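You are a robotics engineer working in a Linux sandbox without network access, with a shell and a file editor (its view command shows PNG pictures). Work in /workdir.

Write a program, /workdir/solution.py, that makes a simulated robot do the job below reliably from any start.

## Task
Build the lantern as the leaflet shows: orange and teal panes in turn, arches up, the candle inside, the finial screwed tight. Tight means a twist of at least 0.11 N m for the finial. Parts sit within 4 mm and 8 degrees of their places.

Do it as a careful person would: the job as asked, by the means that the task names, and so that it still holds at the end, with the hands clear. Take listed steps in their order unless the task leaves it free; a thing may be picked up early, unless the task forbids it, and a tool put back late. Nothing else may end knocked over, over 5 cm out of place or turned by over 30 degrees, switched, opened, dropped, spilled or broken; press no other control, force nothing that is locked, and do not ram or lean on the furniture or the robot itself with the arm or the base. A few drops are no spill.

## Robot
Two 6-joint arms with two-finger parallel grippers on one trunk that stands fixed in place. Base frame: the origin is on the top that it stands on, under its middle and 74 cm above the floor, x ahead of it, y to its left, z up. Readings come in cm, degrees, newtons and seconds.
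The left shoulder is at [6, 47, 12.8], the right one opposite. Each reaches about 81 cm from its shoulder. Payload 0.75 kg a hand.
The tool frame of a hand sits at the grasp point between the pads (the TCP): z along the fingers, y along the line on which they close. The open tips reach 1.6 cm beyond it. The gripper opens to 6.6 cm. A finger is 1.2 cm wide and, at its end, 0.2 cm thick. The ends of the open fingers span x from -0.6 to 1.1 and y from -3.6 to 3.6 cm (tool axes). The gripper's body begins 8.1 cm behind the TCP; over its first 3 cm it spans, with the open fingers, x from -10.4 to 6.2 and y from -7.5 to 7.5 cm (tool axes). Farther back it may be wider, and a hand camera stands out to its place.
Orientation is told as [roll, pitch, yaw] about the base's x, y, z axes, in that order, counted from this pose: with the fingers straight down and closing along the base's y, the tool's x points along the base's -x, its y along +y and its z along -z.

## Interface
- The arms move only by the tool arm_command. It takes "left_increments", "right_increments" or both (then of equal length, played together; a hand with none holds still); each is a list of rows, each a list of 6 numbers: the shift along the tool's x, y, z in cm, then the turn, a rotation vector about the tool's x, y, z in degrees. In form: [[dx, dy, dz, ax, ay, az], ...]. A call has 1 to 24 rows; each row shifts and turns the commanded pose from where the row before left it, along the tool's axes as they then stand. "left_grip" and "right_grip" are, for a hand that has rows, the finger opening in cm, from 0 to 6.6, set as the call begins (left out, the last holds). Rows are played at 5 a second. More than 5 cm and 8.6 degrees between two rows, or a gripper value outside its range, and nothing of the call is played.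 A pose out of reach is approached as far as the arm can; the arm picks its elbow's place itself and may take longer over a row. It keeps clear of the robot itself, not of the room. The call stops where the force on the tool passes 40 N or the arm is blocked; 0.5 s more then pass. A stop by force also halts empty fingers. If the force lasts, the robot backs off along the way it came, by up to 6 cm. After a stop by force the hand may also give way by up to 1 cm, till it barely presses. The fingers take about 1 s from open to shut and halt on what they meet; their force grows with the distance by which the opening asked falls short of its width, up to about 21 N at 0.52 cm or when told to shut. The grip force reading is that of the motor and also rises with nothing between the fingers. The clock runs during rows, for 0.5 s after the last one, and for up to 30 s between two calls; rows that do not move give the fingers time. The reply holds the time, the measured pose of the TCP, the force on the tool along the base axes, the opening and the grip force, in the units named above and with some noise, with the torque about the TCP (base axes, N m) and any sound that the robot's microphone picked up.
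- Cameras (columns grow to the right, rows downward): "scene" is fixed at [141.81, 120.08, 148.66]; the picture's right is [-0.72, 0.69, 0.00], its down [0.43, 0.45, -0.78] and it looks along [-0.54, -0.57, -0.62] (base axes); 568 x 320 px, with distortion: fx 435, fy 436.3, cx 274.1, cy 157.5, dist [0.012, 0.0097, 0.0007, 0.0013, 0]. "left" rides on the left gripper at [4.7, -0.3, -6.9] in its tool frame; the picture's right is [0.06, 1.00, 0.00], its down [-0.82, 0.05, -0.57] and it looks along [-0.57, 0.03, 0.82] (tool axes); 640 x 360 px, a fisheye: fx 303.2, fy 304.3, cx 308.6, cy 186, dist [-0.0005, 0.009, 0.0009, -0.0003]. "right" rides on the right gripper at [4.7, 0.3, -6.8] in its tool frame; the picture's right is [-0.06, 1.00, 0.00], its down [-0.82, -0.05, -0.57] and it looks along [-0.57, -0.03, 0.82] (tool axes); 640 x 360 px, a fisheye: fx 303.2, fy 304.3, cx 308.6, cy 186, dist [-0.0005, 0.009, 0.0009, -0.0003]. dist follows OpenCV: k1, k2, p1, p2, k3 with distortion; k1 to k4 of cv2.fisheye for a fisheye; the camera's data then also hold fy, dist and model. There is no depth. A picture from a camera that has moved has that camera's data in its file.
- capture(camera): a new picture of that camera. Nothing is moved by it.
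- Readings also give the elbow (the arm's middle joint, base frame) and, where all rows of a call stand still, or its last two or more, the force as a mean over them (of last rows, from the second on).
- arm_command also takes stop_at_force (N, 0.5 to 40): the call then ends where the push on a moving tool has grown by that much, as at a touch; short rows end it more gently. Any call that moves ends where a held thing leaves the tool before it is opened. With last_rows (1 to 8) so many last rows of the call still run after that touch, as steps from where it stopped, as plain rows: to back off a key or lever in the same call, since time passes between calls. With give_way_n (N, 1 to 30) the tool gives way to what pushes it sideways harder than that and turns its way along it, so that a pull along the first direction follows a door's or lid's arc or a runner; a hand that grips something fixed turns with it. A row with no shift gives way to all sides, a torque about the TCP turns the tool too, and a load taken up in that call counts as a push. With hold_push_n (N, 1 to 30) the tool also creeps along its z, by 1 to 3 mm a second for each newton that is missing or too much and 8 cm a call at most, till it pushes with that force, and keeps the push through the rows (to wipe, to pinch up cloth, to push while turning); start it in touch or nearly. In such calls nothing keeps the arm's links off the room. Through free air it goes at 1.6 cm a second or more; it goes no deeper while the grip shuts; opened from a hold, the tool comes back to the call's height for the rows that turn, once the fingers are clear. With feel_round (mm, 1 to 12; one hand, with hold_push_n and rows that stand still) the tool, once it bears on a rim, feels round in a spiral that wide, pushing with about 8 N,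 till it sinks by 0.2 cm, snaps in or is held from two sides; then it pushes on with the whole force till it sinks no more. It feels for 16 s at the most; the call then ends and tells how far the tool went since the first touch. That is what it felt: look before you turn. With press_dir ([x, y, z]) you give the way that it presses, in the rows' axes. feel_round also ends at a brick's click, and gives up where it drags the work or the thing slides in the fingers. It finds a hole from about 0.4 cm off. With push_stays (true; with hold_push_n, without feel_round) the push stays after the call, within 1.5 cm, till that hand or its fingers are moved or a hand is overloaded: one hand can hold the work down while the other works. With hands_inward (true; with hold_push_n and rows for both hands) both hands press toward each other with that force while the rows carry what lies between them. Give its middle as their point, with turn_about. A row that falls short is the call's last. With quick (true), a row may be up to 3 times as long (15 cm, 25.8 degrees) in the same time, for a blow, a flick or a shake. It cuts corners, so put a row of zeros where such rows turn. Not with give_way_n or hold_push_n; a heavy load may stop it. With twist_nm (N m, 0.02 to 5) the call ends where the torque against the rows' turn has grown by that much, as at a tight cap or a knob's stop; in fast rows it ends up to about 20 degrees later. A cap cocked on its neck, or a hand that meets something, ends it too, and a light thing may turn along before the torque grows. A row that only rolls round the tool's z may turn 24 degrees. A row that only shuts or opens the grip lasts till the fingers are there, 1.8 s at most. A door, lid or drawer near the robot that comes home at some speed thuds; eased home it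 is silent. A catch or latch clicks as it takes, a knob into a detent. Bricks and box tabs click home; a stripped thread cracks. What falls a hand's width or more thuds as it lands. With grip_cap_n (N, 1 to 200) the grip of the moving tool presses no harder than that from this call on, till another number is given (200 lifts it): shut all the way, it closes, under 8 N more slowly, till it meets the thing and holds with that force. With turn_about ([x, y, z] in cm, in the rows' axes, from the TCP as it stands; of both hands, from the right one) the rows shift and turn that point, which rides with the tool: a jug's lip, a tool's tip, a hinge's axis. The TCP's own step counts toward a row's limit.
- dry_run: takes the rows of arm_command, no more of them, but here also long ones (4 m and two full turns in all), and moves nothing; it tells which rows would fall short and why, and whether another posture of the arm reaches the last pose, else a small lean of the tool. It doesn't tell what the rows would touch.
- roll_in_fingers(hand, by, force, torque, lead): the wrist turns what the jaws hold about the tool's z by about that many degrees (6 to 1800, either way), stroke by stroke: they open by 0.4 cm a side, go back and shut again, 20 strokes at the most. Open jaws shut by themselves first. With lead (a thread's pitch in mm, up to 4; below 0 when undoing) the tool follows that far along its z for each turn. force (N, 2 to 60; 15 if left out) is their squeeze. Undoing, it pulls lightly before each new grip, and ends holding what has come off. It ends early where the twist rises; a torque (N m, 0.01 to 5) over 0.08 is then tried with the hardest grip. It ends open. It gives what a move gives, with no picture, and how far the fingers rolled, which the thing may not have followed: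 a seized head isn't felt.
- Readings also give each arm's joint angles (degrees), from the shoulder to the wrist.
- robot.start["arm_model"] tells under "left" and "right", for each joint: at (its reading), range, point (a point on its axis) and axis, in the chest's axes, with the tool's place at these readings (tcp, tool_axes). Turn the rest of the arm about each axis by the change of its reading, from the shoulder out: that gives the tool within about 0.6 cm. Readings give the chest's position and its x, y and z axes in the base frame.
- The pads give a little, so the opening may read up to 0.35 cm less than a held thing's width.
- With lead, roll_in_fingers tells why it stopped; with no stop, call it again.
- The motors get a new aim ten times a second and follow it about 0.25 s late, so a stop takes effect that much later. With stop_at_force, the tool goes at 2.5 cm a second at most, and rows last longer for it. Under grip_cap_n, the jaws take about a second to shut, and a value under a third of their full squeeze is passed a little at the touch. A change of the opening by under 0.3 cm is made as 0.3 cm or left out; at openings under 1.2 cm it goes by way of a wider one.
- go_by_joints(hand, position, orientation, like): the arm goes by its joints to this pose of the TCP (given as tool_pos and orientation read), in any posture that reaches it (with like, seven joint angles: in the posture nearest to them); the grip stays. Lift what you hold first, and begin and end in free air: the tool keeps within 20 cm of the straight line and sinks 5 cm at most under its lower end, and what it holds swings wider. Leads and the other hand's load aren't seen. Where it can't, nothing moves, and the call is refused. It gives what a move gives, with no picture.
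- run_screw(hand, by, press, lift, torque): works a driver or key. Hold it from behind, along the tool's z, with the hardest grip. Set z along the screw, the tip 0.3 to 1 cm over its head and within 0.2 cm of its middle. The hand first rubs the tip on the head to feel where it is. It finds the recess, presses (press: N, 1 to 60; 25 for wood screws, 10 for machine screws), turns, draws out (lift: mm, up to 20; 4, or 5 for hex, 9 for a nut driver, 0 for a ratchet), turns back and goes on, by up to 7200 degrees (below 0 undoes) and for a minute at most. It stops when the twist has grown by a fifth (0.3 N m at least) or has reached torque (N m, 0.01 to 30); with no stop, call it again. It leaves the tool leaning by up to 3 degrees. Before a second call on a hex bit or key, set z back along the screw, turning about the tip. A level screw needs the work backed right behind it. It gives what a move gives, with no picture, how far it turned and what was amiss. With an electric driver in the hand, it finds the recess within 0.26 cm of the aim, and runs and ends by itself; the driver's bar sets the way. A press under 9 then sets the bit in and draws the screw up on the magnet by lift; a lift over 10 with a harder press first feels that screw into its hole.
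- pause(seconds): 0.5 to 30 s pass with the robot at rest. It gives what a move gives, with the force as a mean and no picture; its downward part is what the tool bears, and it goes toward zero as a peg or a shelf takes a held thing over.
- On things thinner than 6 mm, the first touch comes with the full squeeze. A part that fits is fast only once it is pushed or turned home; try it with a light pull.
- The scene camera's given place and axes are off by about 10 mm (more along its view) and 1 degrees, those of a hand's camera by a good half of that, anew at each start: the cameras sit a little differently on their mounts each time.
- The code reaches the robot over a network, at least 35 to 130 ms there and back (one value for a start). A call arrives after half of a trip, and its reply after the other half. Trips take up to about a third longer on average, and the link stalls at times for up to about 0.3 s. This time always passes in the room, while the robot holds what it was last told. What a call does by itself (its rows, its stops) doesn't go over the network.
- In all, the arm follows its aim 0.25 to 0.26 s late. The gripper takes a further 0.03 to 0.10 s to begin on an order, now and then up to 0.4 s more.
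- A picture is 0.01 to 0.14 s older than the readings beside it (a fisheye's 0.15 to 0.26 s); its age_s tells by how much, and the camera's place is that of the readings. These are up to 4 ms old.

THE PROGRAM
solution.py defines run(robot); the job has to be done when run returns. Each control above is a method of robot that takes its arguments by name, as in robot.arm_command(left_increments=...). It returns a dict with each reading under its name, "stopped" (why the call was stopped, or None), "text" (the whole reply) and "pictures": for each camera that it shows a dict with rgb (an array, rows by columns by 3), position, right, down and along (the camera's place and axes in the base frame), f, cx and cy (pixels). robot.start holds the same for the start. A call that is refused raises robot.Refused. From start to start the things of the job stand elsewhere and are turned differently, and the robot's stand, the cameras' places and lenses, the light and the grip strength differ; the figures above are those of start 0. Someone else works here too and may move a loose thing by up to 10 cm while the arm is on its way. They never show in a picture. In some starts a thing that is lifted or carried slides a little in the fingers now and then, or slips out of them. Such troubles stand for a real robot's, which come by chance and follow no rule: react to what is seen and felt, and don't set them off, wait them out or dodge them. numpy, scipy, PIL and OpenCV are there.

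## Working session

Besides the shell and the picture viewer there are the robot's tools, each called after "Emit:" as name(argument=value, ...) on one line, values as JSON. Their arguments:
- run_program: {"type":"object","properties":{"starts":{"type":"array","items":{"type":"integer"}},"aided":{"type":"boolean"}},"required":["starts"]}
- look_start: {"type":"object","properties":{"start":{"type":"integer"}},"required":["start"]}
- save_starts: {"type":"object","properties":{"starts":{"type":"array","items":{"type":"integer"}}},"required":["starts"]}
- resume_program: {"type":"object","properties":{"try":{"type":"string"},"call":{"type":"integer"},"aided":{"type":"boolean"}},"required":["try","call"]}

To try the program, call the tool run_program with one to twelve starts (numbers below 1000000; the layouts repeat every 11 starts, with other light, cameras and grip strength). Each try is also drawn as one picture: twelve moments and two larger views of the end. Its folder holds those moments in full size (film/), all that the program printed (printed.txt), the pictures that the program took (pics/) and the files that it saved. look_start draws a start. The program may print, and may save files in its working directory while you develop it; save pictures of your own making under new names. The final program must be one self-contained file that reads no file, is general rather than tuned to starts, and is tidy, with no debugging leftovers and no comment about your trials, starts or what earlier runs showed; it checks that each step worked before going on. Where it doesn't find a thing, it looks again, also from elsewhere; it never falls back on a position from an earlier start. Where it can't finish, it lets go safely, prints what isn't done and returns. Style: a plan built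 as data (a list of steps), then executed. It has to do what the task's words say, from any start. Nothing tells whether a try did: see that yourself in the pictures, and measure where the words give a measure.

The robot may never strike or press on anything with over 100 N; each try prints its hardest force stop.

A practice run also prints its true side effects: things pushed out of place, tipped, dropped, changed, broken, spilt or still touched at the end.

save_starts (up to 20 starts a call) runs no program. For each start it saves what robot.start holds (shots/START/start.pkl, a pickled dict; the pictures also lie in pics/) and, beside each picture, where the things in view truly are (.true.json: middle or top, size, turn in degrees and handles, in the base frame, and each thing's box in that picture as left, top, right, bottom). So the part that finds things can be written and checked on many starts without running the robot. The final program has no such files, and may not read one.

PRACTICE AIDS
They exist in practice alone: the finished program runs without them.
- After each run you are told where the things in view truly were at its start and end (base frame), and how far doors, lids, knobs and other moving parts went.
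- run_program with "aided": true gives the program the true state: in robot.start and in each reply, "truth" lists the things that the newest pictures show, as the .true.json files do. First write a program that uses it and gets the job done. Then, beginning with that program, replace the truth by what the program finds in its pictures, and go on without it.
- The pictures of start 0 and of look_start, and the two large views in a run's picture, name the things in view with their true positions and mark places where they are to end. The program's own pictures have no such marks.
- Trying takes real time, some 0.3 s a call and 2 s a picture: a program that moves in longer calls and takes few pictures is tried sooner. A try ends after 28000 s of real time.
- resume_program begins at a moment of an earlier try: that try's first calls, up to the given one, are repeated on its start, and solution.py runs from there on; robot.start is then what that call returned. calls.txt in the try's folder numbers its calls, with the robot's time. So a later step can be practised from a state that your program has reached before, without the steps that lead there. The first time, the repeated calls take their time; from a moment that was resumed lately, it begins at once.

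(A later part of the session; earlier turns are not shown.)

```bash
cd /workdir && wc -l src/*.py dev/*.py && ls runs | tail -5
```

```text
     5 src/a_dev.py
   109 src/a_geom.py
   250 src/b_arm.py
   120 src/c_shape.py
    73 src/d_parts.py
   151 src/e_view.py
    59 src/f_calib.py
    97 src/g_things.py
   120 src/g_tz_find.py
   514 src/h_builder.py
   294 src/i_steps.py
    24 dev/e1.py
    58 dev/e10.py
    58 dev/e11.py
    33 dev/e12.py
    36 dev/e13.py
    36 dev/e14.py
    35 dev/e15.py
    15 dev/e16.py
    60 dev/e17.py
    32 dev/e18.py
    18 dev/e19.py
    40 dev/e2.py
    10 dev/e20.py
    13 dev/e21.py
     9 dev/e22.py
    45 dev/e3.py
    25 dev/e4.py
    26 dev/e5.py
    17 dev/e6.py
    59 dev/e7.py
    90 dev/e8.py
    10 dev/e9.py
     5 dev/ed.py
    62 dev/fitbase.py
    45 dev/fitfinger.py
    19 dev/inject.py
    21 dev/kin_test.py
    75 dev/lib0.py
    72 dev/log.py
    10 dev/main.py
    16 dev/mont.py
    14 dev/moved.py
    96 dev/off.py
    13 dev/plot.py
    38 dev/sfit.py
    59 dev/sim.py
    19 dev/stats.py
    36 dev/t_find.py
    13 dev/t_tint.py
    81 dev/vis0.py
  3235 total
041_start257
041_start258
041_start259
041_start261
041_start262
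```

```bash
cd /workdir && cat src/a_geom.py src/a_dev.py src/b_arm.py
```

```text
import heapq
import re
from contextlib import suppress
from dataclasses import dataclass, replace

import cv2
import numpy as np
from scipy.optimize import least_squares
from scipy.spatial import ConvexHull
from scipy.spatial.transform import Rotation

# ----------------------------------------------------------------------------
# Poses: 4 x 4 matrices, centimetres and degrees
# ----------------------------------------------------------------------------


class Trouble(Exception):
    """A step did not work."""


class Blocked(Trouble):
    """An arm has met something on its way."""


class Dropped(Trouble):
    """A part has left the fingers and is not where it belongs."""

    def __init__(self, load):
        super().__init__("the %s has left the hand and is not in its place" % load.kind.name)
        self.load = load


def turn(axis, degrees):
    c, s = np.cos(np.radians(degrees)), np.sin(np.radians(degrees))
    i, j = (axis + 1) % 3, (axis + 2) % 3
    T = np.eye(4)
    T[i, i], T[i, j], T[j, i], T[j, j] = c, -s, s, c
    return T


def shift(x=0.0, y=0.0, z=0.0):
    T = np.eye(4)
    T[:3, 3] = x, y, z
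    return T


def upright(x, y, z=0.0, yaw=0.0):
    return shift(x, y, z) @ turn(2, yaw)


DOWN = turn(1, 180)


def hand_pose(x, y, z, yaw=0.0, pitch=0.0):
    """Fingers down; at yaw 0 the hand's camera looks towards +x."""
    return upright(x, y, z, yaw) @ turn(1, pitch) @ DOWN


def from_vector(v):
    T = shift(*v[:3])
    T[:3, :3] = Rotation.from_rotvec(v[3:], degrees=True).as_matrix()
    return T


def to_vector(T):
    return np.r_[T[:3, 3], Rotation.from_matrix(T[:3, :3]).as_rotvec(degrees=True)]


def inverse(T):
    out = np.eye(4)
    out[:3, :3] = T[:3, :3].T
    out[:3, 3] = -T[:3, :3].T @ T[:3, 3]
    return out


def apply(T, points):
    return np.asarray(points, float) @ T[:3, :3].T + T[:3, 3]


def yaw_of(T):
    return np.degrees(np.arctan2(T[1, 0] - T[0, 1], T[0, 0] + T[1, 1]))


def tilt_of(T):
    return np.degrees(np.arccos(np.clip(T[2, 2], -1, 1)))


def wrap(angle, period=360.0):
    return (angle + period / 2) % period - period / 2


def polar(radius, degrees, z=0.0):
    a = np.radians(degrees)
    return np.stack(np.broadcast_arrays(radius * np.cos(a), radius * np.sin(a), z), -1)


def unit(v):
    return v / (np.linalg.norm(v, axis=-1, keepdims=True) + 1e-12)


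def grid(*axes):
    return np.stack(np.meshgrid(*axes, indexing="ij"), -1).reshape(-1, len(axes))


def span(half, step):
    n = int(round(half / step))
    return np.arange(-n, n + 1) * step


note_why = []
NOTES = []
def note(*words): NOTES.append(' '.join(str(w) for w in words))
def vnote(*words): pass
def vdebug(*a): pass
# ----------------------------------------------------------------------------
# The arms
# ----------------------------------------------------------------------------

UPPER_ARM, FOREARM, WRIST, REACH = (5.96, 30.0), 30.0, 19.97, 59.8
FINGERTIP = shift(0.25, 0.0, 1.6)          # the middle of the fingertips in the tool frame
JOINT_PLAY = np.array([0.12, 0.6, 0.4, 0.2, 0.25, 0.15])   # lag of each joint behind its aim
JOINT_LOW = np.array([-170, -100, 14, -170, -100, -171])
JOINT_HIGH = np.array([170, 68, 174, 170, 123, 171])
LEAST_ROOM, MOST_ROOM = 10.0, 23.0         # for the upper arm to lean out sideways


class Arm:
    """One arm. Poses are those of the fingertips, corrected by the calibration."""

    def __init__(self, robot, side):
        self.robot, self.side = robot, side
        self.sign = 1 if side == "right" else -1
        chest = np.array(robot.start["chest position"])
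        self.shoulder = chest + robot.start["arm_model"][side]["point"][1]
        self.room = LEAST_ROOM
        self.load = None                   # the part in the hand
        self.watching = None               # while it watches the other hand: the lantern's pose as it sees it
        self.errors = np.zeros(15)         # joint offsets, sag, turn of the camera's mount
        self.take(robot.start)
        self.aim = self.q.copy()
        picture = robot.start["pictures"][side]
        eye = shift(*picture["position"])
        eye[:3, :3] = Rotation.from_matrix(np.c_[picture["right"], picture["down"], picture["along"]]).as_matrix()
        self.eye = inverse(self.pose) @ eye   # the camera, seen from the fingertips

    def forward(self, q):
        s = self.sign
        return (shift(*self.shoulder) @ turn(2, s * q[0]) @ turn(1, q[1])
                @ shift(UPPER_ARM[0], 0, UPPER_ARM[1]) @ turn(1, q[2]) @ shift(z=FOREARM)
                @ turn(2, s * q[3]) @ turn(1, q[4]) @ turn(2, s * q[5]) @ shift(z=WRIST))

    def backward(self, T):
        """Joint angles for a tool pose as the motors read it; None if out of reach."""
        w = T[:3, 3] - WRIST * T[:3, 2] - self.shoulder
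        a, b, d = np.hypot(*UPPER_ARM), FOREARM, np.linalg.norm(w)
        if not 8 < d < a + b:
            return None
        bend = np.degrees(np.arctan2(*UPPER_ARM))
        waist = np.degrees(np.arctan2(w[1], w[0]))
        elbow = np.degrees(np.arccos((d * d - a * a - b * b) / (2 * a * b))) + bend
        lift = np.degrees(np.arctan2(np.hypot(w[0], w[1]), w[2])
                          - np.arccos((d * d + a * a - b * b) / (2 * a * d))) - bend
        M = (turn(2, waist) @ turn(1, lift + elbow))[:3, :3].T @ T[:3, :3]
        roll, pitch, spin = np.degrees([np.arctan2(M[1, 2], M[0, 2]), np.arccos(np.clip(M[2, 2], -1, 1)),
                                        np.arctan2(M[2, 1], -M[2, 0])])
        s = self.sign
        return np.array([s * waist, lift, elbow, s * roll, pitch, s * spin])

    def true_joints(self, q, errors):
        upper, fore, hand = np.sin(np.radians([q[1] + 11, q[1] + q[2], q[1] + q[2] + q[4]]))
        sag = errors[6:9] * [(upper + fore) / 2, fore, hand]
        return q + errors[:6] + [0, sag[0], sag[1], 0, sag[2], 0]

    def pose_at(self, q, errors=None):
        e = self.errors if errors is None else errors
        return self.forward(self.true_joints(q, e)) @ FINGERTIP @ from_vector(e[9:])

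    def joints_for(self, T):
        """Joint readings that put the fingertips at T; None if out of reach."""
        true = self.backward(T @ inverse(FINGERTIP @ from_vector(self.errors[9:])))
        if true is None:
            return None
        q = true
        for _ in range(2):
            q = q + true - self.true_joints(q, self.errors)
        return q if np.all(q > JOINT_LOW) and np.all(q < JOINT_HIGH) and self.lean(q) < self.room else None

    @staticmethod
    def lean(q):
        """How far the top of the upper arm stands out sideways behind the shoulder."""
        waist, lift = np.radians(q[:2])
        return -UPPER_ARM[1] * np.sin(lift) * np.sin(waist) + 3.5 * abs(np.cos(waist))

    @property
    def pose(self):
        return self.pose_at(self.q)

    def take(self, reply):
        """Take in the readings of a reply."""
        T = shift(*reply[self.side + "_tool_pos"])
        T[:3, :3] = Rotation.from_euler("xyz", reply[self.side + "_orientation"], degrees=True).as_matrix()
        told = np.delete(reply[self.side + "_joint angles"], 2)
        finer = self.backward(T @ DOWN)
        self.q = told if finer is None else told + np.clip(wrap(finer - told), -0.06, 0.06)
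        self.width = reply[self.side + "_gripper_width"]
        self.reply = reply

    def row(self, start, end):
        return to_vector(inverse(self.forward(start)) @ self.forward(end)).tolist()

    def play(self, aims, grip=None, **options):
        """Send joint aims as rows, cut to the length that a row may have."""
        rows, last = [], self.aim
        for aim in aims:
            step = self.row(last, aim)
            n = int(max(np.linalg.norm(step[:3]) / 4.5, np.linalg.norm(step[3:]) / 7.8)) + 1
            for q in np.linspace(last, aim, n + 1)[1:]:
                rows.append((self.row(last, q), q))
                last = q
        if grip is not None:
            options[self.side + "_grip"] = float(grip)
        for k in range(0, len(rows), 24):
            part = rows[k:k + 24]
            self.take(self.robot.arm_command(**{self.side + "_increments": [r for r, _ in part]}, **options))
            self.aim = part[-1][1]
            stopped = self.reply["stopped"] or np.abs(self.aim - self.q).max() > 12
            if stopped:
                self.aim = self.q.copy()
            if self.load and self.width < self.load.kind.width / 3:
                load, self.load = self.load, None
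                raise Dropped(load)
            if stopped:
                return False
        return True

    def need(self, T):
        q = self.joints_for(T)
        if q is None:
            raise Trouble("a place is out of the %s arm's reach" % self.side)
        return q

    def follow(self, path, learn=0.0, still=0, **options):
        """Follow a path of joint angles, leading each joint by its lag.

        With learn, that share of the error at the end corrects the aim (in free air only).
        """
        aims, last, lead = [], self.q, np.zeros(6)
        for q in path:
            lead = np.clip(lead + q - last, -JOINT_PLAY, JOINT_PLAY)
            aims.append(q + lead)
            last = q
        done = self.play(aims + aims[-1:] * still, **options)
        if done and learn:
            miss = last - self.q
            small = np.clip(miss, -JOINT_PLAY - 0.3, JOINT_PLAY + 0.3)
            self.aim = self.aim - learn * small - 0.9 * (miss - small)
        return done

    def line(self, T, start=None, pace=3.0, height=None):
        """Joint angles along the straight line to T; with a height, along an arc as near that height as can be."""
        A = self.pose if start is None else start
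        first, last = self.q if start is None else self.need(A), self.need(T)
        way = T[:3, 3] - A[:3, 3]

        def joints_at(share):
            between = first + share * (last - first)
            P, point = self.pose_at(between), A[:3, 3] + share * way
            if height is None:
                P[:3, 3] = point
            else:
                P = self.raised(clear_of_mast(P), max(height, point[2]))
            q = self.joints_for(P)
            return between if q is None else q

        def up_to(a, qa, b, qb):
            if b - a < 0.02 or np.linalg.norm((self.forward(qa) - self.forward(qb))[:3, 3]) < 1.7 * pace:
                return [qb]
            middle = joints_at((a + b) / 2)
            return up_to(a, qa, (a + b) / 2, middle) + up_to((a + b) / 2, middle, b, qb)

        n = int(max(np.linalg.norm(way) / pace, np.abs(last - first)[[0, 3, 4, 5]].max() / (2.2 * pace))) + 1
        shares = (1 - np.cos(np.linspace(0, np.pi, n + 1 + (n > 1)))) / 2
        joints = [first, *map(joints_at, shares[1:-1]), last]
        return [q for stretch in zip(shares, joints, shares[1:], joints[1:]) for q in up_to(*stretch)]

    def raised(self, T, height):
        """The pose T at that height, or as high as the arm gets there."""
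        wrist = apply(T, [0, 0, -WRIST - FINGERTIP[2, 3]]) - self.shoulder
        top = min(height - T[2, 3], np.sqrt(max(REACH ** 2 - wrist[0] ** 2 - wrist[1] ** 2, 0)) - wrist[2])
        for rise in np.arange(top, min(top, 0) - 0.1, -0.5):
            if self.joints_for(shift(z=rise) @ T) is not None:
                return shift(z=rise) @ T
        return T

    def move(self, T, pace=3.0, learn=0.3, **options):
        return self.follow(self.line(T, pace=pace), learn, **options)

    def ascent(self, T, height):
        """The poses from T up to a height; at the end of its reach the arm has to draw in to get there."""
        top = max(T, self.raised(T, height), key=lambda P: P[2, 3])
        inward = (self.shoulder - top[:3, 3]) * [1, 1, 0]
        if top[2, 3] > height - 0.5 or np.linalg.norm(inward) < 40:
            return [T, top]
        inner = self.raised(clear_of_mast(shift(*7 * unit(inward)) @ top), height)
        return [T, top] + [inner] * (self.joints_for(inner) is not None)

    def route(self, T, height, start=None):
        """Straight up to a height, across, and straight down to T."""
        out, back = self.ascent(self.pose if start is None else start, height), self.ascent(T, height)[::-1]
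        if len(out) == len(back) == 3 and np.linalg.norm((T - out[0])[:3, 3]) < 7:
            out, back = out[:2], back[1:]
        stops, path = out + back, []
        for A, B in zip(stops, stops[1:]):
            if np.abs(B - A).max() > 0.05 or B is stops[-1]:
                vertical = np.abs(B - A)[:2].max() < 0.01
                path += self.line(B, A if path else start, height=None if vertical else height)
        return path

    def travel(self, T, height, **options):
        if not self.follow(self.route(T, height), 0.3, **options):
            raise Blocked("the %s arm was stopped on its way" % self.side)

    def gets_to(self, T, height):
        """Ask the robot whether its own body is in the way of a pose."""
        route = self.route(T, height)
        aims = [self.aim] + route[::-(len(route) // 20 + 1)][::-1]
        rows = [self.row(a, b) for a, b in zip(aims, aims[1:])]
        short = re.search(r"short: row([^(]*)", self.robot.dry_run(**{self.side + "_increments": rows})["text"])
        return not short or str(len(rows)) not in re.findall(r"\d+", short.group(1))

    def settle(self, T, point=(0, 0, 0), across=0.06, along=0.2, tries=8):
        """Move till a point that rides with the hand is where pose T has it."""
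        for _ in range(tries):
            self.move(T)
            miss = apply(self.pose, point) - apply(T, point)
            if np.hypot(*miss[:2]) < across and abs(miss[2]) < along:
                break
        return miss

    def spin(self, angle, pace=7.5, **options):
        """Turn the last joint alone to an angle."""
        goal = self.sign * angle
        steps = np.linspace(self.aim[5], goal, int(abs(goal - self.aim[5]) / pace) + 2)[1:]
        return self.play([np.r_[self.aim[:5], a] for a in steps], **options)

    @property
    def angle(self):
        """The aim of the last joint, counted clockwise as seen from the wrist."""
        return self.sign * self.aim[5]

    @property
    def twist(self):
        """The torque that opposes a clockwise turn of a hand that points down."""
        return self.reply[self.side + "_torque"][2]

    def relax(self):
        """Stop pushing: aim at where the arm stands."""
        self.play([self.q])

    def grip(self, width, **options):
        self.play([self.aim], grip=width, **options)
        return self.width
```

```bash
cd /workdir && cat src/c_shape.py src/d_parts.py src/e_view.py src/f_calib.py
```

```text
# ----------------------------------------------------------------------------
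# Shapes: edges (point and direction) to match, and convex solids that hide edges
# ----------------------------------------------------------------------------


def segment(a, b, step=0.4, trim=0.15):
    a, b = np.asarray(a, float), np.asarray(b, float)
    length = np.linalg.norm(b - a)
    t = np.linspace(trim / length, 1 - trim / length, max(2, int(length / step)))[:, None]
    return np.hstack([a + t * (b - a), np.tile((b - a) / length, (len(t), 1))])


def arc(radius, z, first=0, last=360, step=0.4):
    n = max(2, int(np.radians(last - first) * radius / step))
    a = first + (last - first) * (np.arange(n) + 0.5) / n
    return np.hstack([polar(radius, a, z), polar(1, a + 90)])


def outline(corners, step=0.4, trim=0.15):
    return np.vstack([segment(a, b, step, trim) for a, b in zip(corners, np.roll(corners, -1, 0))])


def faces(*polygons):
    """The planes (outward normal, distance) of the convex solid around some polygons."""
    planes = ConvexHull(np.vstack(polygons)).equations * [1, 1, 1, -1]
    return planes[np.unique(planes.round(4) + 0.0, axis=0, return_index=True)[1]]


def rectangle(x, y, z):
    return np.array([[x, y, z], [-x, y, z], [-x, -y, z], [x, -y, z]], float)


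def hexagon(radius, z):
    return polar(radius, np.arange(6) * 60.0, z)


def moved_edges(T, edges):
    return np.hstack([apply(T, edges[:, :3]), edges[:, 3:] @ T[:3, :3].T])


def moved_solids(T, solids, grow=0.0):
    out = []
    for planes in solids:
        normals = planes[:, :3] @ T[:3, :3].T
        out.append(np.c_[normals, planes[:, 3] + normals @ T[:3, 3] + grow])
    return out


def hidden(points, eye, solids):
    """Which points one of the solids hides from the eye."""
    out = np.zeros(len(points), bool)
    for planes in solids:
        a = points @ planes[:, :3].T - planes[:, 3]
        b = planes[:, :3] @ eye - planes[:, 3]
        t = a / np.where(np.abs(a - b) < 1e-9, 1e-9, a - b)
        enter = np.where((a > 0) & (b <= 0), t, 0).max(1)
        leave = np.where((a <= 0) & (b > 0), t, 1).min(1)
        out |= (enter < leave) & ~((a > 0) & (b > 0)).any(1)
    return out


class Shape:
    """Sharp edges, cones (for their outlines), prints on faces that look along their +y, and solids."""

    def __init__(self):
        self.lines, self.cones, self.prints, self.solids = np.zeros((0, 6)), [], [], []

    def draw(self, *edges):
        self.lines = np.vstack([self.lines, *edges])
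        return self

    def prism(self, lower, upper, step=0.5, rims=(True, True), ribs=True):
        self.solids.append(faces(lower, upper))
        self.draw(*[outline(np.asarray(p), step) for p, on in zip((lower, upper), rims) if on])
        return self.draw(*[segment(a, b, step, 0.1) for a, b in zip(lower, upper) if ribs])

    def cone(self, r0, z0, r1, z1, step=0.4, rims=(True, True), sides=True):
        around = np.arange(16) * 22.5
        self.solids.append(faces(polar(r0, around, z0), polar(r1, around, z1)))
        if sides:
            self.cones.append((np.eye(4), r0, z0, r1, z1, step))
        return self.draw(*[arc(r, z, step=step) for r, z, on in zip((r0, r1), (z0, z1), rims) if on])

    def add(self, other, T=np.eye(4)):
        self.cones += [(T @ cone[0], *cone[1:]) for cone in other.cones]
        self.prints += [(T @ face, lines) for face, lines in other.prints]
        self.solids += moved_solids(T, other.solids)
        return self.draw(moved_edges(T, other.lines))

    def edges(self, eye):
        """The edges and outlines that the eye (in the shape's frame) can see."""
        parts = [self.lines] + [moved_edges(face, lines) for face, lines in self.prints
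                                if unit(apply(inverse(face), eye))[1] > 0.3]
        for T, r0, z0, r1, z1, step in self.cones:
            e = apply(inverse(T), eye)
            c = (r0 + (r1 - r0) / (z1 - z0) * (e[2] - z0)) / (np.hypot(e[0], e[1]) + 1e-9)
            for side in (-1, 1) if abs(c) < 0.98 else ():
                a = np.degrees(np.arctan2(e[1], e[0]) + side * np.arccos(c))
                parts.append(moved_edges(T, segment(polar(r0, a, z0), polar(r1, a, z1), step, 0.1)))
        edges = np.vstack(parts)
        edges = edges[np.abs(np.sum(unit(edges[:, :3] - eye) * edges[:, 3:], 1)) < 0.992]
        return edges[~hidden(edges[:, :3], eye, moved_solids(np.eye(4), self.solids, -0.04))]


def finger_shape(width):
    """Both fingers, in the frame of the fingertips."""
    def cut(side, depth, thickness):
        back, front, gap = -0.52 - 0.363 * depth, 0.52 + 0.175 * depth, 0.101 * depth
        corners = np.array([[front, gap, -depth], [back, gap, -depth], [back, thickness, -depth], [front, thickness, -depth]])
        return (corners + [0, width / 2, 0]) * [1, side, 1]

    shape = Shape()
    for side in (-1, 1):
        tip, root = cut(side, 0, 0.004), cut(side, 3, 1.525)
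        shape.draw(segment(tip[0], tip[1], 0.1, 0.2), segment(tip[3], root[3], 0.25, 0.3),
                   segment(tip[1], root[1], 0.25, 0.3))
        shape.solids += [faces(tip, cut(side, 8, 4.06)), faces(cut(side, 4.9, 4.6), cut(side, 8, 8.0))]
    return shape


# ----------------------------------------------------------------------------
# The parts of the kit
# ----------------------------------------------------------------------------

SOCKET_RADIUS, SOCKET_TOP = 6.5, 2.6
POST_HEIGHT, PEG, PANE_HEIGHT, COLLAR_TOP = 12.7, 1.8, 10.8, 7.41


def base_shape():
    sixth = Shape().cone(1.35, 0.9, 1.35, SOCKET_TOP, rims=(False, False), sides=False)
    sixth.draw(arc(1.35, SOCKET_TOP, -100, 100, 0.35),
               outline(polar(0.82, np.array([180, 300, 60]), SOCKET_TOP), 0.35, 0.3))
    wall = Shape().prism(rectangle(0.46, 3.25, 0.9), rectangle(0.46, 3.25, SOCKET_TOP), rims=(False, False), ribs=False)
    wall.draw(*[segment([x, -1.8, SOCKET_TOP], [x, 1.8, SOCKET_TOP]) for x in (-0.46, 0.46)])
    shape = Shape().prism(hexagon(9, 0), hexagon(9, 0.6), 0.55)
    for k in range(6):
        shape.add(sixth, turn(2, 60 * k) @ shift(SOCKET_RADIUS))
        shape.add(wall, turn(2, 60 * k + 30) @ shift(SOCKET_RADIUS * np.cos(np.pi / 6)))
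    return shape.draw(arc(2.41, 2.27, step=0.5), arc(1.99, 2.27, step=0.5))


def post_shape():
    third = Shape().draw(arc(0.875, POST_HEIGHT, 16, 104, 0.22), arc(0.88, PEG, 16, 104, 0.15),
                         segment([0.335, -0.2, POST_HEIGHT], [0.335, 0.2, POST_HEIGHT], 0.13, 0.08))
    for y in (-0.2, 0.2):
        third.draw(segment([0.335, y, POST_HEIGHT], [0.875, y, POST_HEIGHT], 0.13, 0.1),
                   segment([0.875, y, PEG], [0.875, y, POST_HEIGHT], 0.7, 0.4))
    shape = Shape().cone(0.88, PEG, 0.88, POST_HEIGHT, 0.5, (False, False))
    shape.prism(*[polar(0.645, np.array([180, 300, 60]), z) for z in (0.1, PEG)], 0.25, (True, False))
    for k in range(3):
        shape.add(third, turn(2, 120 * k))
    return shape


def candle_shape():
    shape = Shape().cone(1.9, 0.1, 1.9, 5.35, 0.3, (True, False)).cone(1.9, 5.35, 1.76, 5.6, 0.3, (False, True), False)
    return shape.cone(0.13, 5.8, 0.46, 6.62, 0.2, (False, False)).cone(0.46, 6.62, 0.06, 7.75, 0.2, (False, False))


def box_shape(x, y, z, step=0.5):
    return Shape().prism(rectangle(x / 2, y / 2, 0), rectangle(x / 2, y / 2, z), step)


def pane_shape():
    half = np.array([[1.81, 0, 0.84], [1.81, 0, 7.4], [1.55, 0, 8.35], [1.0, 0, 8.98], [0.42, 0, 9.45], [0, 0, 10.1]])
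    shape, window = box_shape(5.63, 0.27, PANE_HEIGHT, 0.35), outline(np.vstack([half, half[-2::-1] * [-1, 1, 1]]), 0.3)
    shape.prints = [(turn(2, side) @ shift(y=0.135), window) for side in (0, 180)]
    return shape


def roof_shape():
    shape = Shape().prism(hexagon(8, 0), hexagon(8.5, 1.43), ribs=False)
    shape.solids.append(faces(hexagon(8.5, 1.43), hexagon(5.31, 2.48)))
    shape.prism(hexagon(5.31, 2.48), hexagon(4.5, 3.97))
    shape.prism(hexagon(4.5, 3.97), hexagon(1.4, 5.67), rims=(False, False))
    return shape.cone(1.5, 5.4, 1.5, COLLAR_TOP, 0.3, (False, True)).cone(0.3, COLLAR_TOP, 0.3, 8.1, 0.2, (False, True))


def finial_shape():
    shape = Shape().cone(1.35, 0, 1.35, 1.35, 0.2).cone(1.35, 1.35, 0.7, 1.68, rims=(False, False), sides=False)
    return shape.cone(0.7, 1.68, 0.965, 2.46, 0.2, (False, False)).cone(0.965, 2.46, 0.07, 3.8, 0.2, (True, False))


BASE, POST, CANDLE, ROOF, FINIAL = base_shape(), post_shape(), candle_shape(), roof_shape(), finial_shape()
MAST_RADIUS = 2.3
MAST = Shape().cone(5.5, 0, 5.5, 3).cone(4, 3, 4, 10).cone(MAST_RADIUS, 10, MAST_RADIUS, 70)
PANE, BLOCK, RACK = pane_shape(), box_shape(9.6, 15, 2.4), box_shape(7, 21.2, 2.1)
BLOCK_SEATS = [shift(x, y, 0.7) for x in (-2.5, 2.5) for y in (-5, 0, 5)]
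RACK_SEATS = [shift(0, y, 0.5) for y in np.arange(-9, 10, 3.6)]
SOCKETS = [turn(2, 60 * k) @ shift(SOCKET_RADIUS, 0, 0.9) for k in range(6)]
SLOTS = [turn(2, 60 * k + 30) @ shift(SOCKET_RADIUS * np.cos(np.pi / 6), 0, SOCKET_TOP) @ turn(2, 90) for k in range(6)]


# ----------------------------------------------------------------------------
# Pictures of the hand cameras, and fitting shapes to them
# ----------------------------------------------------------------------------


def sample(image, uv):
    uv = np.asarray(uv, np.float32)
    flat = uv.reshape(-1, 2)
    padded = np.vstack([flat, np.zeros((-len(flat) % 1024, 2), np.float32)]).reshape(-1, 1024, 2)
    out = cv2.remap(image, padded, None, cv2.INTER_LINEAR, borderMode=cv2.BORDER_REPLICATE)
    return out.reshape((-1,) + image.shape[2:])[:len(flat)].reshape(uv.shape[:-1] + image.shape[2:])


class Fit:
    """A fitted pose, the share of its edges that were found, and how well they pin it."""

    def __init__(self, pose, share, count, information):
        self.pose, self.share, self.count, self.information = pose, share, count, information

    def merit(self):
        return self.share * self.count


class View:
    def __init__(self, picture, arm):
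        self.rgb, self.arm, self.q, self.width = picture["rgb"], arm, arm.q.copy(), arm.width
        self.focal = np.array([picture["f"], picture["fy"]])
        self.centre = np.array([picture["cx"], picture["cy"]])
        self.dist = np.array(picture["dist"], float)
        self.size = np.array(self.rgb.shape[1::-1])
        self.image = cv2.GaussianBlur(12 * np.sqrt(self.rgb.astype(np.float32) + 4), (0, 0), 0.7)
        self.fields = {}
        self.locate()

    def locate(self, correction=np.eye(4)):
        """Place the camera by the arm's calibration."""
        self.hand = correction @ self.arm.pose_at(self.q)
        self.camera = self.hand @ self.arm.eye
        self.eye = self.camera[:3, 3]
        self.fingers = moved_solids(self.hand, finger_shape(self.width).solids, 0.1)

    def project(self, points):
        c = (np.asarray(points, float) - self.eye) @ self.camera[:3, :3]
        r = np.hypot(c[..., 0], c[..., 1]) + 1e-12
        t = np.arctan2(r, c[..., 2])
        bent = t * np.polyval(np.r_[self.dist[::-1], 1], t * t)
        return self.centre + self.focal * c[..., :2] * (bent / r)[..., None]

    def inside(self, uv, border=4):
        return (np.all((uv > border) & (uv < self.size - border), -1)
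                & (np.linalg.norm((uv - self.centre) / self.focal, axis=-1) < 1.02))

    def shows(self, points, blockers=()):
        return self.inside(self.project(points)) & ~hidden(points, self.eye, self.fingers + list(blockers))

    def colours(self, points):
        """The colours at these points, with the table as white."""
        smooth = cv2.GaussianBlur(self.rgb.astype(np.float32), (0, 0), 1.0)
        around = grid(span(20, 1.5), span(20, 1.5), [0.0]) + [*self.eye[:2], 0]
        table = sample(smooth, self.project(around[self.shows(around)])) + 1
        table = table[table.min(1) >= np.median(table.min(1))]
        return sample(smooth, self.project(points)) / np.median(table, 0)

    def visible(self, shape, T, blockers):
        edges = shape.edges(apply(inverse(T), self.eye))
        return edges[self.shows(apply(T, edges[:, :3]), blockers)]

    def crossing(self, edges):
        """Where edges lie in the picture, and the directions along and across them."""
        uv = self.project(edges[:, :3])
        along = unit(self.project(edges[:, :3] + 0.01 * edges[:, 3:]) - uv)
        return uv, along, along[:, ::-1] * [-1, 1]

    def find_edges(self, edges, reach):
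        """The nearest clear edge of the picture across each given one, within reach pixels."""
        uv, along, across = self.crossing(edges)
        s = span(reach + 1, 0.5)
        line = uv[:, None] + s[:, None] * across[:, None]
        profile = sum(sample(self.image, line + k * along[:, None]) for k in (-1, 0, 1)) / 3
        slope = np.linalg.norm(profile[:, 2:] - profile[:, :-2], axis=2) / np.sqrt(3)
        s, middle = s[2:-2], slope[:, 1:-1]
        peaks = (middle >= slope[:, :-2]) & (middle >= slope[:, 2:]) & (middle > 2.0)
        merit = peaks * np.minimum(middle, 10) * np.exp(-(s / reach) ** 2)
        i, k = merit.argmax(1), np.arange(len(edges))
        a, b, c = slope[k, i], slope[k, i + 1], slope[k, i + 2]
        offset = s[i] + np.clip(0.25 * (a - c) / np.minimum(a - 2 * b + c, -1e-6), -0.25, 0.25)
        return uv + offset[:, None] * across, across, merit.max(1) > 0

    def misses(self, T, edges, found, across, ok):
        """How far (pixels) the found edges are from those of the pose T, and how a change of T moves these."""
        points = apply(T, edges[:, :3])
        uv = self.project(points)
        pull = np.stack([np.sum((self.project(points + 0.01 * T[:3, k]) - uv) * across, 1) / 0.01 for k in range(3)], 1)
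        return np.sum((found - uv) * across, 1), np.hstack([pull, np.radians(np.cross(edges[:, :3], pull))]), ok

    def edge_field(self, blur):
        """For each pixel the direction (as a doubled angle) of the edges near it."""
        if blur not in self.fields:
            gx, gy = (cv2.Sobel(self.image, cv2.CV_32F, 1 - k, k, scale=1 / 8) for k in (0, 1))
            xx, yy, xy = (gx * gx).mean(2), (gy * gy).mean(2), (gx * gy).mean(2)
            self.fields[blur] = cv2.GaussianBlur(np.dstack([xx - yy, 2 * xy]) / (xx + yy + 9)[..., None], (0, 0), blur)
        return self.fields[blur]

    def sweep(self, shape, T, offsets, blockers=(), blur=1.5, points=160):
        """Rate many small changes of a pose (rows of 6) by the edges under the shape."""
        edges = self.visible(shape, T, blockers)
        if len(edges) < 8:
            return np.zeros(len(offsets))
        edges = edges[::max(1, len(edges) // points)]
        across = self.crossing(moved_edges(T, edges))[2]
        doubled = np.c_[across[:, 0] ** 2 - across[:, 1] ** 2, 2 * across[:, 0] * across[:, 1]]
        turns = Rotation.from_rotvec(offsets[:, 3:], degrees=True).as_matrix()
        places = edges[:, :3] @ turns.transpose(0, 2, 1) + offsets[:, None, :3]
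        return np.sum(sample(self.edge_field(blur), self.project(apply(T, places))) * doubled, 2).mean(1)


def fit_pose(views, shape, T, sigma, blockers=(), reaches=(5, 3, 2, 2), prior=None):
    """Fit a shape's pose; sigma tells how far (cm, degrees, in its frame) it may be from the prior."""
    prior = T if prior is None else prior
    stiffness = np.diag(1 / np.maximum(np.asarray(sigma, float), 1e-4) ** 2)
    for reach in reaches:
        shown = [(view, view.visible(shape, T, blockers)) for view in views]
        matches = [(view, edges, *view.find_edges(moved_edges(T, edges), reach)) for view, edges in shown if len(edges) >= 8]
        if not matches:
            return Fit(prior, 0.0, 0, np.zeros((6, 6)))
        for _ in range(3):
            miss, J, ok = map(np.concatenate, zip(*[view.misses(T, *match) for view, *match in matches]))
            weight = ok / (1 + (miss / (0.25 * reach)) ** 2) / (0.5 * reach) ** 2
            information = J.T @ (J * weight[:, None])
            away = to_vector(inverse(prior) @ T)
            T = T @ from_vector(np.linalg.solve(information + stiffness, J.T @ (weight * miss) - stiffness @ away))
    good = ok & (np.abs(miss) < 0.9)
    return Fit(T, good.mean(), int(good.sum()), information)


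def search_pose(views, shape, T, offsets, sigma, blockers=(), blur=1.5, keep=2):
    """Sweep, then fit from the best few places."""
    rating, fits = sum(view.sweep(shape, T, offsets, blockers, blur) for view in views), []
    steps = np.array([np.diff(np.unique(c)).min() if np.ptp(c) else 1 for c in offsets.T])
    for _ in range(min(keep, len(offsets))):
        best = offsets[rating.argmax()]
        fits.append(fit_pose(views, shape, T @ from_vector(best), sigma, blockers))
        rating[np.all(np.abs(offsets - best) < 2.5 * steps, 1)] = -np.inf
    return max(fits, key=Fit.merit)


def changes(x=(0, 1), y=(0, 1), z=(0, 1), roll=(0, 1), pitch=(0, 1), yaw=(0, 1)):
    """All combinations of changes of a pose, each given as (half range, step)."""
    return grid(*[span(*r) for r in (x, y, z, roll, pitch, yaw)])


# ----------------------------------------------------------------------------
# Calibration: the camera against the fingertips, and the joints against the lantern's base
# ----------------------------------------------------------------------------


def calibrate_eye(arm, views):
    """Find the fingertips in the pictures, and so the camera's place on the hand."""
    found = []
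    for view in views:
        fingers, view.fingers = Shape().draw(moved_edges(inverse(arm.eye), finger_shape(view.width).lines)), []
        fit = search_pose([view], fingers, view.camera, changes((2.2, 0.12), (2.2, 0.12), (3.5, 0.25)),
                          [1, 1, 1, 0.8, 0.8, 0.8], blur=2.5, keep=4)
        vnote("  eye", round(fit.share, 2), fit.count, to_vector(inverse(view.camera) @ fit.pose))
        if fit.share > 0.8 and fit.count > 30:
            found.append(to_vector(inverse(view.camera) @ fit.pose))
    if not found:
        raise Trouble("the %s camera does not show its fingertips" % arm.side)
    arm.eye = arm.eye @ inverse(from_vector(np.median(found, 0)))
    for view in views:
        view.locate()


ERROR_SIGMA = np.r_[[1.5] * 6, [0.7] * 3, [0.15] * 3, [0.6] * 3]


def calibrate_joints(series):
    """Fit the arms' errors to series of sightings (view, fit) in each of which the base stood still.

    Gives the pose of the base in the last series.
    """
    series = [sightings for sightings in series if sightings]
    arms = list({view.arm.side: view.arm for sightings in series for view, _ in sightings}.values())
    places, terms = [level(sightings[0][1].pose) for sightings in series], []
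    for k, sightings in enumerate(series):
        for view, fit in sightings:
            spread = np.linalg.inv(fit.information + 1e-4 * np.eye(6)) + np.diag([0.06] * 3 + [0.15] * 3) ** 2
            terms.append((view, k, inverse(view.hand) @ fit.pose, np.linalg.cholesky(np.linalg.inv(spread)).T))

    def unpack(x):
        errors = {arm.side: x[15 * k:15 * k + 15] for k, arm in enumerate(arms)}
        moves = x[15 * len(arms):].reshape(-1, 3)
        return errors, [place @ upright(m[0], m[1], 0, m[2]) for place, m in zip(places, moves)]

    def misses(x):
        errors, poses = unpack(x)
        out = [e / ERROR_SIGMA for e in errors.values()]
        for view, k, seen, weight in terms:
            miss = to_vector(inverse(view.arm.pose_at(view.q, errors[view.arm.side]) @ seen) @ poses[k])
            miss[5] = wrap(miss[5], 60)
            out.append(weight @ miss)
        return np.concatenate(out)

    x = least_squares(misses, np.zeros(15 * len(arms) + 3 * len(places)), max_nfev=6).x
    result = least_squares(misses, x, loss="soft_l1", f_scale=2.0, max_nfev=10)
    note("  calibration", len(terms), round(result.cost))
    errors, poses = unpack(result.x)
    for arm in arms:
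        arm.errors = errors[arm.side]
    return poses[-1]
```

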